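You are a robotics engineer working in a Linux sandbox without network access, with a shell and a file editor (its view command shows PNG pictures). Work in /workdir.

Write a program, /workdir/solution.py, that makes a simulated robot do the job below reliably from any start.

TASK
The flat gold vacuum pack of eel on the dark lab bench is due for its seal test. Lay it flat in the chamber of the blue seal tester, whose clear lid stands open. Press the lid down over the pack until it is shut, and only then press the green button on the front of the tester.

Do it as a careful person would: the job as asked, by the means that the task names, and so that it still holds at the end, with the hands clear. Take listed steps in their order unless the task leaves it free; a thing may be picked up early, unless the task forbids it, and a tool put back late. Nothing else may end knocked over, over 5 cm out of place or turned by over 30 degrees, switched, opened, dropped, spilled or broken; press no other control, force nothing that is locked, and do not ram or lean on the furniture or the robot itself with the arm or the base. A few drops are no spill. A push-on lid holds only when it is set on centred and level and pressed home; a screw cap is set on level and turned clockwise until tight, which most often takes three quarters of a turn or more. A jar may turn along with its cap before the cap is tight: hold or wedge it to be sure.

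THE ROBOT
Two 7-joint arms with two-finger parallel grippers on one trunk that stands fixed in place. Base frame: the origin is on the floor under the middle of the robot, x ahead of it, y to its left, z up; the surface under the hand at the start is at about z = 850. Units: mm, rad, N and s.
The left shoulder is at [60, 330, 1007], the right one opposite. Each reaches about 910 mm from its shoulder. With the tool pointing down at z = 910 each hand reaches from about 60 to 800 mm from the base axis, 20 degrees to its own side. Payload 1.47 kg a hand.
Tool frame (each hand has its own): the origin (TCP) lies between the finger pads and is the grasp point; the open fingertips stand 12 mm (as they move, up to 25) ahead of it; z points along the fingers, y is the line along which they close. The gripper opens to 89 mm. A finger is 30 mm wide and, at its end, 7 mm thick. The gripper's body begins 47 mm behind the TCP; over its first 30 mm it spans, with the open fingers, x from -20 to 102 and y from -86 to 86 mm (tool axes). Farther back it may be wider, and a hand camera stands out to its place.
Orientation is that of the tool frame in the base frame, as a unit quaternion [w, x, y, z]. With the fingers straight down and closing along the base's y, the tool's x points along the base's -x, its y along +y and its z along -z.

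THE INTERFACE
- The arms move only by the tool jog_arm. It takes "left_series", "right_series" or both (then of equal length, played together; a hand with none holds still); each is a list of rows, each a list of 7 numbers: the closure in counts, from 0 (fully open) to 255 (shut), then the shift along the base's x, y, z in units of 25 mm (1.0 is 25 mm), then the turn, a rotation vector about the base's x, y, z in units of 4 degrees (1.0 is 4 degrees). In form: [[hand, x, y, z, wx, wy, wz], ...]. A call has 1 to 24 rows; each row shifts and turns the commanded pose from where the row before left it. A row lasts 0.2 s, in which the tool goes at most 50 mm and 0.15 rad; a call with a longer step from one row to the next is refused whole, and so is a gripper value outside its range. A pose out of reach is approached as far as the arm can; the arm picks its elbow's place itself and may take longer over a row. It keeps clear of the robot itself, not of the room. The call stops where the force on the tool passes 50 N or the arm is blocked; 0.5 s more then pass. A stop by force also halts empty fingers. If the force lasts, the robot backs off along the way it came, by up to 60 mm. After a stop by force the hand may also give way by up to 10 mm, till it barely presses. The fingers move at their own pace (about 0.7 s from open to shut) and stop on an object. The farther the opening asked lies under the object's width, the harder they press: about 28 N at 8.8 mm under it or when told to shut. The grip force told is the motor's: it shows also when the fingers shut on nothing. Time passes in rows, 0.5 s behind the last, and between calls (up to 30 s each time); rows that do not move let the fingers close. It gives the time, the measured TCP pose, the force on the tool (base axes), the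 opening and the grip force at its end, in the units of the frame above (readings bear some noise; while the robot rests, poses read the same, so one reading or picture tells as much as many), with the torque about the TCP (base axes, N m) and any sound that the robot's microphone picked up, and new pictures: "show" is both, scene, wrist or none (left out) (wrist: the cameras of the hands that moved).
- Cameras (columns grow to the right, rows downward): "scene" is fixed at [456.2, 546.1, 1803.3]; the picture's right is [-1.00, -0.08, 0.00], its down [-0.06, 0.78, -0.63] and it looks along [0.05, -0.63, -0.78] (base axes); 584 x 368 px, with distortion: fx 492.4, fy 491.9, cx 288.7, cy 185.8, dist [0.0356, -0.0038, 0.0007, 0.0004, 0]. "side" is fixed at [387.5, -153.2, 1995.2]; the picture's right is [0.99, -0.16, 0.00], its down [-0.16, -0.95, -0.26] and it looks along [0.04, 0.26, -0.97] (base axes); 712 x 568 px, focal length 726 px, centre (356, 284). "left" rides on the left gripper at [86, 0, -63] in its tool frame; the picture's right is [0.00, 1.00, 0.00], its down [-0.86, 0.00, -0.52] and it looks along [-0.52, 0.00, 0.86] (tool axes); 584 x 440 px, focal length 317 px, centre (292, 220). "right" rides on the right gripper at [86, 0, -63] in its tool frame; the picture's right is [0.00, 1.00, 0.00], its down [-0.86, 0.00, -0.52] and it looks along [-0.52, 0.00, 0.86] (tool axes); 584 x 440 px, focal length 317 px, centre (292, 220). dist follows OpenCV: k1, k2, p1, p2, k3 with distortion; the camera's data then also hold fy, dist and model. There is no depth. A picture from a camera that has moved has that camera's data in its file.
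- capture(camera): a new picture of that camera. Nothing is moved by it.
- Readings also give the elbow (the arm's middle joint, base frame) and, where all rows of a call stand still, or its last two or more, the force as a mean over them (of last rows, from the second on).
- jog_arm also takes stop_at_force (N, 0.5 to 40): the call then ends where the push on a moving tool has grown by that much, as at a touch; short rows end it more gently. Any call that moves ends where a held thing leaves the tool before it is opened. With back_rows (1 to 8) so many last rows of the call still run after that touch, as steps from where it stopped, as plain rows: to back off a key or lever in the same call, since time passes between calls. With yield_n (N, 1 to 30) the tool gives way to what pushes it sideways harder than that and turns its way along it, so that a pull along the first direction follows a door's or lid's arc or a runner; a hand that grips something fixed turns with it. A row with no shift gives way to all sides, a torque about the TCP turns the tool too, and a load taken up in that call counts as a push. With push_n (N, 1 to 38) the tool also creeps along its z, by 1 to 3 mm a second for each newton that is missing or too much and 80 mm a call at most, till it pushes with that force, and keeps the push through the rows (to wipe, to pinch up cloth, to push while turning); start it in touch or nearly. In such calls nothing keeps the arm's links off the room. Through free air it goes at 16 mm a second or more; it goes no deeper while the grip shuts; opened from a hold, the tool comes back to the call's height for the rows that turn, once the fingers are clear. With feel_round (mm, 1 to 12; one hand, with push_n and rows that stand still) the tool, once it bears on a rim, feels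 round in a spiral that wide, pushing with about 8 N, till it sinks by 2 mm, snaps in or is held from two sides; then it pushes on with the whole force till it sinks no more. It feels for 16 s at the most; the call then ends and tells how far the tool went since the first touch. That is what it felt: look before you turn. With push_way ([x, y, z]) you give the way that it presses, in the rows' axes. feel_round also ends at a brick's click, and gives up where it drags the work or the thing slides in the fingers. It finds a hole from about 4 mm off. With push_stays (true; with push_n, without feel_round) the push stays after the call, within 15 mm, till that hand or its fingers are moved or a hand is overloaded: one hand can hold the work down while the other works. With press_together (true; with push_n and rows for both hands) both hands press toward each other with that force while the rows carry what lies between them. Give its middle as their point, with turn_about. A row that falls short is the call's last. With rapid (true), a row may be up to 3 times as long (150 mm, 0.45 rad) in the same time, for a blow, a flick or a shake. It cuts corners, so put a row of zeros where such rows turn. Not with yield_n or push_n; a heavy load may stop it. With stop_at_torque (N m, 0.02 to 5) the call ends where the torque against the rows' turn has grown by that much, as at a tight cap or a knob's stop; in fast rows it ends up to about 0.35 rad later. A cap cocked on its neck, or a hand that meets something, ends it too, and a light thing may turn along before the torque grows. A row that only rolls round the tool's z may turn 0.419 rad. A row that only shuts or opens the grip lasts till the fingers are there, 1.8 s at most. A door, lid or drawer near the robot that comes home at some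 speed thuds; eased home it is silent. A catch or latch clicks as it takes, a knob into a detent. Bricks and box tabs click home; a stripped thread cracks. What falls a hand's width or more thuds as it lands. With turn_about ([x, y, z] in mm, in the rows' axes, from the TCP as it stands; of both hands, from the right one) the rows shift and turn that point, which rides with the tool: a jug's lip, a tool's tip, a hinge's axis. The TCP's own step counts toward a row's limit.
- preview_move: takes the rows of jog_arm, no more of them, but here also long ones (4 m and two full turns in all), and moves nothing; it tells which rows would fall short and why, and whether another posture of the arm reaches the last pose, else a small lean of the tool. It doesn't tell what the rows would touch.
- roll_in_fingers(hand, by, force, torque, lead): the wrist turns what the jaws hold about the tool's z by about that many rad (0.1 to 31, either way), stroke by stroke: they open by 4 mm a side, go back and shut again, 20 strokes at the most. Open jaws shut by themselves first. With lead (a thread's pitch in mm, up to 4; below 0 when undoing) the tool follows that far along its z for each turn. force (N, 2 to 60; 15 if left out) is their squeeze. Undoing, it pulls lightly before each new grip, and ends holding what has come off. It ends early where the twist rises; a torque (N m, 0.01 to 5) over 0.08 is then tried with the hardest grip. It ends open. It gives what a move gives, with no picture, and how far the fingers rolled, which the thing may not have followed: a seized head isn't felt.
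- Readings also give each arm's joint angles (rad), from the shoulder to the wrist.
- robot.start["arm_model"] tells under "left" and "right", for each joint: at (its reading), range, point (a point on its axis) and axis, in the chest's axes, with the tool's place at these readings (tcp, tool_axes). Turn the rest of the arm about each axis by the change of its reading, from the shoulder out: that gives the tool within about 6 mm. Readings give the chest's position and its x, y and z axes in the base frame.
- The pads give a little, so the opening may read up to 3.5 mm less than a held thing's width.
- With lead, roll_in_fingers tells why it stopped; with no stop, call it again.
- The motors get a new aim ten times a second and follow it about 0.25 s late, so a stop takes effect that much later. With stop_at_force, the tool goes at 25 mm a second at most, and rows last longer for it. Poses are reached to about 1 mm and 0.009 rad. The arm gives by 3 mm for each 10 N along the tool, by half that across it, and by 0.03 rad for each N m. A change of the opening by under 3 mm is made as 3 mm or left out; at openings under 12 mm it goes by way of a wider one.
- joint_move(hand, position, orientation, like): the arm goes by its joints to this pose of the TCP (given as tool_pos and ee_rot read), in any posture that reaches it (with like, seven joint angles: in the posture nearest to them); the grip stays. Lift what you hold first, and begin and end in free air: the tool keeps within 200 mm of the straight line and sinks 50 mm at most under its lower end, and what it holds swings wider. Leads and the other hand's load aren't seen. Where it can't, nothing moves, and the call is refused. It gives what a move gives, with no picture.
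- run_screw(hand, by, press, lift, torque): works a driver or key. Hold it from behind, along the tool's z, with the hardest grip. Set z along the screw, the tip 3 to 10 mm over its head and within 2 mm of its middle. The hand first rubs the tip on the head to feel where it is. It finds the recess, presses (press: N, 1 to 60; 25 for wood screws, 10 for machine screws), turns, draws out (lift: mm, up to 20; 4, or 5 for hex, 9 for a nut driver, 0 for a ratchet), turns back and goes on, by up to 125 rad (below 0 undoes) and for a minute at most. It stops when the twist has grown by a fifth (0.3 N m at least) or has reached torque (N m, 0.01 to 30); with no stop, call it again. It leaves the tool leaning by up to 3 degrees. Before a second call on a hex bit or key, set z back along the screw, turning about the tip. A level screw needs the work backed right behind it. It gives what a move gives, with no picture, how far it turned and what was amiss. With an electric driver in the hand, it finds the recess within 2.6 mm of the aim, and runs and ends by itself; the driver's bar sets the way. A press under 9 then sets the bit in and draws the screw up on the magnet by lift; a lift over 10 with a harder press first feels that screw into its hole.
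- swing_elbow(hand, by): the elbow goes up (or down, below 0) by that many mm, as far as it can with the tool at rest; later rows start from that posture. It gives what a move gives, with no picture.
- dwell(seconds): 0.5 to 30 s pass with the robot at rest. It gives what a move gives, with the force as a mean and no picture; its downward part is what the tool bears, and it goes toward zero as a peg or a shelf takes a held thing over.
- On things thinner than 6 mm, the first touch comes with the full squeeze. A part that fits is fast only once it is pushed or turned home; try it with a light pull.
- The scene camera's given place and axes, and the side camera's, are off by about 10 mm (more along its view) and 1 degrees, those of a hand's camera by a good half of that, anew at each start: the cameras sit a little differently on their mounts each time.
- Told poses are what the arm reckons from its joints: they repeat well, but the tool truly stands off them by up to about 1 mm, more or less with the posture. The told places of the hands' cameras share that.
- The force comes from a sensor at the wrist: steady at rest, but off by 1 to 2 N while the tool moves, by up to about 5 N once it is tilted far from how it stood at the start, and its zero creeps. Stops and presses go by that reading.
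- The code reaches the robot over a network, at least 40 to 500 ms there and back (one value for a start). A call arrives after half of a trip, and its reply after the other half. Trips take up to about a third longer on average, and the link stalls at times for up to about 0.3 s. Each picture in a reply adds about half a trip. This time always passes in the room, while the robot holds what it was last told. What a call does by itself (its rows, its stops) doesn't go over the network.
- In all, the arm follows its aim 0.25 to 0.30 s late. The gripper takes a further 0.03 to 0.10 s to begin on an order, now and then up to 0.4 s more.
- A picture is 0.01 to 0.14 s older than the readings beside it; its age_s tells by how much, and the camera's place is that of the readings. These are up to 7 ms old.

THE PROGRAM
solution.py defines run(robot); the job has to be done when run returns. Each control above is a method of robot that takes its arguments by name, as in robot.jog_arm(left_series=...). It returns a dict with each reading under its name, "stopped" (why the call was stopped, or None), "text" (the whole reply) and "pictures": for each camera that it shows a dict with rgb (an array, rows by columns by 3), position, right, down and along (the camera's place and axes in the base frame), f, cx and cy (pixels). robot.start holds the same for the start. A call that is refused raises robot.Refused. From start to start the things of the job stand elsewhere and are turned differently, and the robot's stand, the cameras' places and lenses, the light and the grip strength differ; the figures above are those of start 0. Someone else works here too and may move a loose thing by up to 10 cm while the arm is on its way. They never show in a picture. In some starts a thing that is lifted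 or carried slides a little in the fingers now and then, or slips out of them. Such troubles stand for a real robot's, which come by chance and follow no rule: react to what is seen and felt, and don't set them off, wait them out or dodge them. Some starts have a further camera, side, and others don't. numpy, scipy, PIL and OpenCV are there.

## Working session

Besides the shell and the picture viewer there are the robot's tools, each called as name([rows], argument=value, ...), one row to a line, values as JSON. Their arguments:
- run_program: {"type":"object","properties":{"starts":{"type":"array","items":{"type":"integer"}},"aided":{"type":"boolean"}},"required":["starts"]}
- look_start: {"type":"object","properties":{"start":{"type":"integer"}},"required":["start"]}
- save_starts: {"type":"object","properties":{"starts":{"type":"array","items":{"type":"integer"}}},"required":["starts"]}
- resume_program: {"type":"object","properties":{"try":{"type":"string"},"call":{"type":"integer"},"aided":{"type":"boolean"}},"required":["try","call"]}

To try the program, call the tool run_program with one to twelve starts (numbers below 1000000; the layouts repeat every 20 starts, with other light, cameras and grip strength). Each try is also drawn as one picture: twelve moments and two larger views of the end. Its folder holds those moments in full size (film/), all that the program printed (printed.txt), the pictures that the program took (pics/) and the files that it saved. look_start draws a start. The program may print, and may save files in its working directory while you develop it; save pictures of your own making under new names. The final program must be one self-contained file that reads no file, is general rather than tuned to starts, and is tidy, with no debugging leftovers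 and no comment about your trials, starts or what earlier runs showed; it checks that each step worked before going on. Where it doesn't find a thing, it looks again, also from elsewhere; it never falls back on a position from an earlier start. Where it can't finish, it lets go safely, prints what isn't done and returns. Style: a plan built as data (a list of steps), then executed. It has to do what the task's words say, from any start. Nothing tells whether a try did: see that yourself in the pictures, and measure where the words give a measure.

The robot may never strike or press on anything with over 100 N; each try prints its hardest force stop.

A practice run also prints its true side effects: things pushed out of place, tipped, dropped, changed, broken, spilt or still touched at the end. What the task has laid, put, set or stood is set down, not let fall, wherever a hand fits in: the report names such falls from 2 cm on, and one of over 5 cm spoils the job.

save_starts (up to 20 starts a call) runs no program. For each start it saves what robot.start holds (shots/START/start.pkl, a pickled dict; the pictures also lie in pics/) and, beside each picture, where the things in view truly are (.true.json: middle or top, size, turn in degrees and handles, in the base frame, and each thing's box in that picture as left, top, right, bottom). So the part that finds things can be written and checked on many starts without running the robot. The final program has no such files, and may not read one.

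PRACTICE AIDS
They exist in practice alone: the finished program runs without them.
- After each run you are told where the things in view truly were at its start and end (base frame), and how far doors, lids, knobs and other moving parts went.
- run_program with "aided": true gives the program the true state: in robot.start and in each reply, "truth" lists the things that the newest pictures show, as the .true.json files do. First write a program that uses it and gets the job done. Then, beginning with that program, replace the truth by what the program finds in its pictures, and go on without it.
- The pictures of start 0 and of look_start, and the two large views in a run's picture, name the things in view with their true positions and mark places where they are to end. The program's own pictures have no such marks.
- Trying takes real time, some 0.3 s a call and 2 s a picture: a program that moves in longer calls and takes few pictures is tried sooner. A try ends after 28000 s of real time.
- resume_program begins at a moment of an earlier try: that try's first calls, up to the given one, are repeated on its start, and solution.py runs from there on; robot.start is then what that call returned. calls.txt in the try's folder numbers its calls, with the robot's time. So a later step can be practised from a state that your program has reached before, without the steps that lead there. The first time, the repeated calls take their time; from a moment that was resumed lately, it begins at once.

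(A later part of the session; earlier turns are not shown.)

run_program(starts=[6,0,10], aided=true)

```text
start 6: the program ran to its end; ended at 40 s after 20 calls; force stops 0; side effects: none; picture: runs/013_start6/film.png
truly, at the start (base frame, mm): vacuum-packed eel middle [327.0, -70.0, 858.0], turned 68.0 degrees; seal tester chamber top [590.0, 150.0, 972.0], turned -90.0 degrees; seal tester lid middle [719.0, 150.0, 1165.0], turned to 96.0 degrees (shut 0.0, open 96.0); seal tester test button middle [432.0, 10.0, 925.0], slid to -0.0 (shut 0.0, open 4.0); seal tester power switch middle [429.0, 300.0, 915.0], turned to 90.0 degrees (shut 0.0, open 90.0)
truly, at the end (base frame, mm): vacuum-packed eel middle [327.0, -70.0, 858.0], turned 68.0 degrees; seal tester chamber top [590.0, 150.0, 972.0], turned -90.0 degrees; seal tester lid middle [590.0, 150.0, 1031.0], turned to -0.0 degrees (shut 0.0, open 96.0); seal tester test button middle [432.0, 10.0, 925.0], slid to -0.0 (shut 0.0, open 4.0)
truly, parts that move: seal tester lid turns from 0 (shut) to 96 (open) degrees: 96 at the start, -0 to 96 on the way, -0 at the end; seal tester test button slides from 0 (shut) to 4 (open) mm: -0 at the start, -0 to -0 on the way, -0 at the end; seal tester power switch turns from 0 (shut) to 90 (open) degrees: 90 at the start, 90 to 90 on the way, 90 at the end
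tester (array([596.4, 149.5]), 0.29) cpu0.0
  #2 r n12 t6 [ 200.3 -350.5 1257. ] F [0.2 0.1 0.1] g 88.8 0.2 q [-0.1 -0.8 -0.   1.8 -0.   2.2  1.4] e [-114 -306 1248]  
  #3 l n10 t9 [ 405.9  154.2 1091.5] F [0.1 0.1 0.2] g 88.8 0.2 q [ 1.6 -0.5 -0.9  2.  -0.4  1.6 -2. ] e [ 109  450 1275]  
  > fit_mount (array([-0.8, -1.7, -2.7]), array([ 0. , -0.3, -0. ]), 1.0) cpu0.4
  > see_tester (array([593.9, 149. ]), -0.55) cpu0.0
  #5 l n10 t12 [ 444.4  190.8 1192.2] F [ 0.1  0.4 -0.3] g 26.8 0.1 q [ 1.4 -0.3 -0.9  1.5 -0.2  1.8 -1.1] e [  93  379 1299]  
  #6 l n12 t15 [ 600.6  160.2 1318.9] F [ 1.7 -2.4 -0.7] g 26.8 0.1 q [ 1.  -0.4 -0.5  2.  -1.9  0.5  0.2] e [  46  401 1296]  
  #7 l n3 t16 [ 684.5  160.5 1319.8] F [ 1.5 -2.5 -0.5] g 26.8 0.1 q [ 1.  -0.  -0.7  1.7 -1.9  0.3  0.3] e [ 103  327 1302]  
  #8 l n10 f8 t19 [ 729.7  160.1 1318.5] F [ 1.5 -2.7 -0.9] g 26.8 0.0 q [ 0.9  0.2 -0.7  1.5 -1.8  0.1  0.4] e [ 142  287 1290]  
  #9 l n2 t20 [ 730.1  160.1 1318.2] F [ 1.5 -3.2 -1. ] g 11.5 25.2 q [ 0.9  0.2 -0.7  1.5 -1.8  0.1  0.4] e [ 142  287 1290]  
  #10 l n6 t23 [ 653.7  160.3 1314.5] F [ 1.9 -2.4 -3. ] g 11.5 25.6 q [ 1.1 -0.2 -0.7  1.8 -1.1  0.4 -0.5] e [  84  356 1303]  
held 80 {'centre': [685.0, 150.0, 1161.0], 'handles': [[658.0, 150.0, 1313.0]], 'moves': 'turns', 'axis': [0.0, 1.0, 0.0], 'pivot': [715.0, 150.0, 1040.0], 'now': 80.0, 'shut_open': [0.0, 96.0]}
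  #12 l n2 t25 [ 653.6  160.1 1315.9] F [ 0.9 -2.5 -1.4] g 27.1 0.7 q [ 1.1 -0.2 -0.7  1.8 -1.1  0.4 -0.5] e [  84  355 1303]  
  #13 dwell l t27 [ 653.7  160.1 1316. ] q [ 1.1 -0.2 -0.7  1.8 -1.1  0.4 -0.5] e [  84  356 1303] 
loose {'centre': [679.0, 150.0, 1160.0], 'handles': [[645.0, 150.0, 1310.0]], 'moves': 'turns', 'axis': [0.0, 1.0, 0.0], 'pivot': [715.0, 150.0, 1040.0], 'now': 77.3, 'shut_open': [0.0, 96.0]}
  #15 l n7 t31 [ 596.4  160.5 1332.7] F [ 1.5 -2.2 -0.6] g 27.1 0.0 q [ 1.  -0.4 -0.5  1.9 -1.2  0.6 -0.5] e [  51  397 1297] thud 
  #16 dwell l t34 [ 596.3  160.5 1332.8] q [ 1.  -0.4 -0.5  1.9 -1.2  0.6 -0.5] e [  51  397 1297] 
out {'centre': [590.0, 150.0, 1031.0], 'handles': [[436.0, 150.0, 1031.0]], 'moves': 'turns', 'axis': [0.0, 1.0, 0.0], 'pivot': [715.0, 150.0, 1040.0], 'now': -0.0, 'shut_open': [0.0, 96.0]}
  #19 l n13 f8 t38 [ 652.6  161.2 1316.4] F [ 1.6 -2.5 -0.5] g 27.1 0.1 q [ 1.  -0.2 -0.7  1.8 -1.1  0.4 -0.5] e [  83  355 1303]  
  #20 l n2 t40 [ 652.6  161.1 1316.4] F [ 1.6 -2.4 -0.7] g 2.9 0.0 q [ 1.  -0.2 -0.7  1.8 -1.1  0.4 -0.5] e [  83  355 1303]  
lost

start 0: the program ran to its end; ended at 41 s after 20 calls; force stops 0; side effects: none; picture: runs/013_start0/film.png
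truly, at the start (base frame, mm): vacuum-packed eel middle [330.0, -48.0, 858.0], turned 63.0 degrees; seal tester chamber top [590.0, 150.0, 972.0], turned -90.0 degrees; seal tester lid middle [719.0, 150.0, 1165.0], turned to 96.0 degrees (shut 0.0, open 96.0); seal tester test button middle [432.0, 10.0, 925.0], slid to -0.0 (shut 0.0, open 4.0); seal tester power switch middle [429.0, 300.0, 915.0], turned to 90.0 degrees (shut 0.0, open 90.0)
truly, at the end (base frame, mm): vacuum-packed eel middle [330.0, -48.0, 858.0], turned 63.0 degrees; seal tester chamber top [590.0, 150.0, 972.0], turned -90.0 degrees; seal tester lid middle [590.0, 150.0, 1031.0], turned to -0.0 degrees (shut 0.0, open 96.0); seal tester test button middle [432.0, 10.0, 925.0], slid to -0.0 (shut 0.0, open 4.0)
truly, parts that move: seal tester lid turns from 0 (shut) to 96 (open) degrees: 96 at the start, -0 to 96 on the way, -0 at the end; seal tester test button slides from 0 (shut) to 4 (open) mm: -0 at the start, -0 to -0 on the way, -0 at the end; seal tester power switch turns from 0 (shut) to 90 (open) degrees: 90 at the start, 90 to 90 on the way, 90 at the end
see_tester (array([591.2, 152.5]), 0.42) cpu0.0
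  #2 r n12 t8 [ 199.5 -350.5 1256.3] F [0.1 0.  0. ] g 88.7 0.2 q [-0.1 -0.8 -0.   1.8  0.   2.2  1.4] e [-114 -306 1247]  
  #3 l n10 t11 [ 401.6  155.4 1091.8] F [0.2 0.1 0.1] g 88.7 0.1 q [ 2.  -0.8 -1.   1.9 -0.6  1.7 -1.8] e [ 174  493 1228]  
  > fit_mount (array([-4.3,  4.4, -0.2]), array([-0.1,  0. , -0.1]), 1.0) cpu0.4
  > see_tester (array([591.6, 151.2]), 0.05) cpu0.0
  #5 l n10 t14 [ 441.3  190.9 1192.5] F [ 0.  -0.1 -0.1] g 26.7 0.0 q [ 1.8 -0.4 -1.   1.5 -0.4  1.8 -0.9] e [ 124  420 1284]  
  #6 l n12 t18 [ 597.6  164.3 1318.6] F [-1.   0.3  1.4] g 26.7 0.0 q [ 1.4 -0.5 -0.7  2.  -2.   0.7  0.1] e [  71  447 1281]  
  #7 l n3 t19 [ 682.1  163.4 1319.2] F [-0.7  0.6  1.4] g 26.7 0.1 q [ 1.6 -0.2 -1.2  1.7 -2.   0.4  0.3] e [ 108  359 1299]  
  #8 l n10 f8 t22 [ 727.   162.8 1318.4] F [-0.8  0.6  1.3] g 26.7 0.1 q [ 1.3  0.3 -1.3  1.5 -1.8  0.   0.5] e [ 138  253 1284]  
  #9 l n2 t24 [ 727.1  163.1 1317.7] F [-1.8  1.   1.3] g 11.5 26.6 q [ 1.3  0.3 -1.3  1.5 -1.8  0.   0.5] e [ 137  253 1284]  
  #10 l n6 t26 [ 651.1  163.  1313.7] F [ 1.8 -2.6 -2.7] g 11.5 26.3 q [ 1.5 -0.3 -1.   1.8 -1.3  0.6 -0.4] e [ 103  397 1294]  
held 80 {'centre': [684.0, 150.0, 1161.0], 'handles': [[656.0, 150.0, 1313.0]], 'moves': 'turns', 'axis': [0.0, 1.0, 0.0], 'pivot': [715.0, 150.0, 1040.0], 'now': 79.7, 'shut_open': [0.0, 96.0]}
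  #12 l n2 t28 [ 651.1  163.1 1313.5] F [-1.   0.7  0.7] g 27.6 0.1 q [ 1.5 -0.3 -1.   1.8 -1.3  0.6 -0.4] e [ 103  396 1294]  
  #13 dwell l t30 [ 651.   163.  1313.5] q [ 1.5 -0.3 -1.   1.8 -1.3  0.6 -0.4] e [ 103  396 1294] 
loose {'centre': [677.0, 150.0, 1159.0], 'handles': [[641.0, 150.0, 1309.0]], 'moves': 'turns', 'axis': [0.0, 1.0, 0.0], 'pivot': [715.0, 150.0, 1040.0], 'now': 76.4, 'shut_open': [0.0, 96.0]}
  #15 l n6 t33 [ 590.6  164.3 1343.6] F [-2.3  1.2  3.8] g 27.3 0.0 q [ 1.4 -0.5 -0.7  1.9 -1.4  0.8 -0.4] e [  79  438 1284]  
  #16 dwell l t35 [ 593.2  163.4 1335.4] q [ 1.4 -0.5 -0.7  1.9 -1.4  0.8 -0.4] e [  79  437 1284] 
out {'centre': [590.0, 150.0, 1031.0], 'handles': [[436.0, 150.0, 1031.0]], 'moves': 'turns', 'axis': [0.0, 1.0, 0.0], 'pivot': [715.0, 150.0, 1040.0], 'now': -0.0, 'shut_open': [0.0, 96.0]}
  #19 l n12 f8 t40 [ 650.7  163.2 1315.2] F [-0.5  0.4  1.1] g 27.3 0.1 q [ 1.5 -0.3 -1.   1.8 -1.3  0.6 -0.4] e [ 101  394 1295]  
  #20 l n2 t41 [ 650.7  163.2 1315.2] F [-0.4  0.2  0.9] g 2.8 0.1 q [ 1.5 -0.3 -1.   1.8 -1.3  0.6 -0.4] e [ 101  394 1295]  
lost

start 10: the program ran to its end; ended at 37 s after 20 calls; force stops 0; side effects: none; picture: runs/013_start10/film.png
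truly, at the start (base frame, mm): vacuum-packed eel middle [331.0, 105.0, 858.0], turned -116.0 degrees; seal tester chamber top [590.0, 150.0, 972.0], turned -90.0 degrees; seal tester lid middle [719.0, 150.0, 1165.0], turned to 96.0 degrees (shut 0.0, open 96.0); seal tester test button middle [432.0, 10.0, 925.0], slid to -0.0 (shut 0.0, open 4.0); seal tester power switch middle [429.0, 300.0, 915.0], turned to 90.0 degrees (shut 0.0, open 90.0); swab reader read button middle [512.0, 640.0, 920.0], slid to -0.0 (shut 0.0, open 4.0)
truly, at the end (base frame, mm): vacuum-packed eel middle [331.0, 105.0, 858.0], turned -116.0 degrees; seal tester chamber top [590.0, 150.0, 972.0], turned -90.0 degrees; seal tester lid middle [590.0, 150.0, 1031.0], turned to -0.0 degrees (shut 0.0, open 96.0); seal tester test button middle [432.0, 10.0, 925.0], slid to -0.0 (shut 0.0, open 4.0)
truly, parts that move: seal tester lid turns from 0 (shut) to 96 (open) degrees: 96 at the start, -0 to 96 on the way, -0 at the end; seal tester test button slides from 0 (shut) to 4 (open) mm: -0 at the start, -0 to -0 on the way, -0 at the end; seal tester power switch turns from 0 (shut) to 90 (open) degrees: 90 at the start, 90 to 90 on the way, 90 at the end; swab reader read button slides from 0 (shut) to 4 (open) mm: -0 at the start, -0 to -0 on the way, -0 at the end
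e_tester (array([601.3, 172.5]), 4.33) cpu0.0
  #2 r n12 t6 [ 199.8 -350.3 1256.7] F [0.1 0.  0.2] g 88.9 0.0 q [-0.1 -0.8 -0.   1.8  0.   2.2  1.4] e [-113 -306 1248]  
  #3 l n9 t8 [ 412.1  162.6 1091.9] F [ 0.   0.2 -0.2] g 88.9 0.1 q [ 2.  -0.8 -1.   1.9 -0.7  1.7 -1.7] e [ 175  494 1227]  
  > fit_mount (array([2.7, 1.2, 6.7]), array([-0.5,  0.3, -0. ]), 0.95) cpu0.3
  > see_tester (array([592.3, 153.3]), -0.24) cpu0.0
  #5 l n9 t11 [ 442.2  193.2 1191.6] F [ 0.3 -0.7 -0.4] g 26.8 0.0 q [ 1.8 -0.5 -1.   1.5 -0.4  1.8 -0.9] e [ 124  422 1283]  
  #6 l n12 t14 [ 598.7  164.4 1318.3] F [ 0.3  0.  -1. ] g 26.8 0.0 q [ 1.4 -0.5 -0.8  2.  -2.   0.7  0.1] e [  75  451 1279]  
  #7 l n3 t16 [ 683.2  164.4 1318.6] F [-0.4 -0.9 -0.2] g 26.8 0.1 q [ 1.6 -0.2 -1.2  1.7 -2.   0.4  0.3] e [ 111  363 1298]  
  #8 l n9 f8 t18 [ 728.7  163.6 1318.4] F [ 0.   0.2 -0.6] g 26.8 0.1 q [ 1.3  0.3 -1.3  1.5 -1.8 -0.   0.5] e [ 140  248 1282]  
  #9 l n2 t20 [ 728.5  163.5 1313.7] F [-2.1  1.1 -6.3] g 11.7 19.6 q [ 1.3  0.3 -1.3  1.5 -1.8 -0.   0.5] e [ 139  248 1282]  
  #10 l n6 t22 [ 652.1  161.7 1310.7] F [ 2.5 -8.  -6.4] g 11.7 19.9 q [ 1.6 -0.3 -1.   1.8 -1.3  0.6 -0.4] e [ 105  399 1293]  
held 80 {'centre': [684.0, 150.0, 1161.0], 'handles': [[657.0, 150.0, 1313.0]], 'moves': 'turns', 'axis': [0.0, 1.0, 0.0], 'pivot': [715.0, 150.0, 1040.0], 'now': 79.8, 'shut_open': [0.0, 96.0]}
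  #12 l n2 t24 [ 651.7  162.1 1310.5] F [-0.5  0.1 -1.4] g 27.5 0.8 q [ 1.6 -0.3 -1.   1.8 -1.3  0.6 -0.4] e [ 105  399 1293]  
  #13 dwell l t26 [ 651.6  161.8 1310.4] q [ 1.6 -0.3 -1.   1.8 -1.3  0.6 -0.4] e [ 105  399 1293] 
loose {'centre': [677.0, 150.0, 1159.0], 'handles': [[641.0, 150.0, 1309.0]], 'moves': 'turns', 'axis': [0.0, 1.0, 0.0], 'pivot': [715.0, 150.0, 1040.0], 'now': 76.4, 'shut_open': [0.0, 96.0]}
  #15 l n7 t29 [ 594.9  164.2 1332.2] F [-0.3 -0.1 -0.4] g 26.4 0.0 q [ 1.5 -0.5 -0.8  1.9 -1.4  0.8 -0.4] e [  84  442 1282] thud 
  #16 dwell l t32 [ 594.8  164.2 1332.5] q [ 1.5 -0.5 -0.8  1.9 -1.4  0.8 -0.4] e [  84  442 1282] 
out {'centre': [590.0, 150.0, 1031.0], 'handles': [[436.0, 150.0, 1031.0]], 'moves': 'turns', 'axis': [0.0, 1.0, 0.0], 'pivot': [715.0, 150.0, 1040.0], 'now': -0.0, 'shut_open': [0.0, 96.0]}
  #19 l n13 f8 t35 [ 651.2  164.6 1315.1] F [-0.3 -0.4 -0.2] g 26.4 0.1 q [ 1.6 -0.3 -1.   1.8 -1.3  0.6 -0.4] e [ 105  401 1292]  
  #20 l n2 t37 [ 651.6  164.5 1315. ] F [ 0.   0.  -0.3] g 1.1 0.0 q [ 1.6 -0.3 -1.   1.8 -1.3  0.6 -0.4] e [ 105  401 1293]  
lost
```

```bash
cd /workdir && for s in 6 0 10; do head -7 runs/013_start$s/printed.txt | cut -c1-200; done; grep -B3 -A1 REFUSED runs/00*/printed.txt | cut -c1-260
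```

```text
  > fit_mount (array([-0.8, -1.8, -2.8]), array([ 0. , -0.1, -0.3]), 0.93) cpu0.4
  > fit_mount (array([-2.4,  2.2, -2.6]), array([-0.1,  0.1, -0.2]), 0.74) cpu0.3
  #1 joint_move l t3 [ 330.1  329.4 1227.1] q [ 1.1 -0.7 -0.5  1.7 -0.4  2.  -1.1] e [   8  478 1260] 
  > see_tester (array([596.4, 149.5]), 0.29) cpu0.0
  #2 r n12 t6 [ 200.3 -350.5 1257. ] F [0.2 0.1 0.1] g 88.8 0.2 q [-0.1 -0.8 -0.   1.8 -0.   2.2  1.4] e [-114 -306 1248]  
  #3 l n10 t9 [ 405.9  154.2 1091.5] F [0.1 0.1 0.2] g 88.8 0.2 q [ 1.6 -0.5 -0.9  2.  -0.4  1.6 -2. ] e [ 109  450 1275]  
  > fit_mount (array([-0.8, -1.7, -2.7]), array([ 0. , -0.3, -0. ]), 1.0) cpu0.4
  > fit_mount (array([-4.5,  3.3,  0. ]), array([-0.3,  0.2, -0.1]), 0.86) cpu0.3
  > fit_mount (array([  5.2,   3.2, -12.9]), array([-0.2,  0. ,  1. ]), 0.61) cpu0.3
  #1 joint_move l t5 [ 330.6  330.1 1227.2] q [ 1.3 -0.8 -0.6  1.7 -0.5  2.1 -0.9] e [  44  512 1242] 
  > see_tester (array([591.2, 152.5]), 0.42) cpu0.0
  #2 r n12 t8 [ 199.5 -350.5 1256.3] F [0.1 0.  0. ] g 88.7 0.2 q [-0.1 -0.8 -0.   1.8  0.   2.2  1.4] e [-114 -306 1247]  
  #3 l n10 t11 [ 401.6  155.4 1091.8] F [0.2 0.1 0.1] g 88.7 0.1 q [ 2.  -0.8 -1.   1.9 -0.6  1.7 -1.8] e [ 174  493 1228]  
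  > fit_mount (array([-4.3,  4.4, -0.2]), array([-0.1,  0. , -0.1]), 1.0) cpu0.4
  > fit_mount (array([2.7, 1. , 6.8]), array([-0.3,  0.4,  0.2]), 0.88) cpu0.3
  > fit_mount (array([ 9.9,  5.8, -1.8]), array([-0.3,  0.1,  2.1]), 0.58) cpu0.3
  #1 joint_move l t3 [ 329.2  330.3 1227.1] q [ 1.4 -0.8 -0.6  1.7 -0.5  2.1 -0.9] e [  51  517 1238] 
  > see_tester (array([601.3, 172.5]), 4.33) cpu0.0
  #2 r n12 t6 [ 199.8 -350.3 1256.7] F [0.1 0.  0.2] g 88.9 0.0 q [-0.1 -0.8 -0.   1.8  0.   2.2  1.4] e [-113 -306 1248]  
  #3 l n9 t8 [ 412.1  162.6 1091.9] F [ 0.   0.2 -0.2] g 88.9 0.1 q [ 2.  -0.8 -1.   1.9 -0.7  1.7 -1.7] e [ 175  494 1227]  
  > fit_mount (array([2.7, 1.2, 6.7]), array([-0.5,  0.3, -0. ]), 0.95) cpu0.3
runs/004_start4/printed.txt-[0.483, -0.194, 0.098, 1.723, 0.016, 1.609, 2.154]
runs/004_start4/printed.txt-[ 0. -1. -0.]
runs/004_start4/printed.txt-ik [-0.26 -0.21  0.06  2.58  1.86  2.09 -2.24] 0.0007999866825075129
runs/004_start4/printed.txt:REFUSED it found no way there; nothing moved
runs/004_start4/printed.txt-right grip 40 -> [400.1, -99.6, 1149.9] rerr 0.000 F [0.0, 0.1, -0.1] M [0.0, 0.01, 0.0] gap 74.9 gf 0.1 stop None t 3.5
--
runs/005_start4/printed.txt-left jm [ 380  130 1130] -> [380.5, 129.9, 1130.0] rerr 0.000 F [0.2, -0.1, -0.1] M [0.01, 0.02, 0.0] gap 88.8 gf 0.1 stop None t 5.8
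runs/005_start4/printed.txt-[0.48, -0.316, 0.061, 1.894, 0.019, 1.564, 2.114]
runs/005_start4/printed.txt-ik [-0.36 -0.    0.14  2.64  1.66  2.15 -2.55] 0.0008342680703855137
runs/005_start4/printed.txt:REFUSED it found no way there; nothing moved
runs/005_start4/printed.txt-left grip 30 -> [380.5, 129.9, 1130.1] rerr 0.000 F [-0.1, -0.1, -0.1] M [0.01, -0.01, 0.0] gap 78.7 gf 0.1 stop None t 7.0
```

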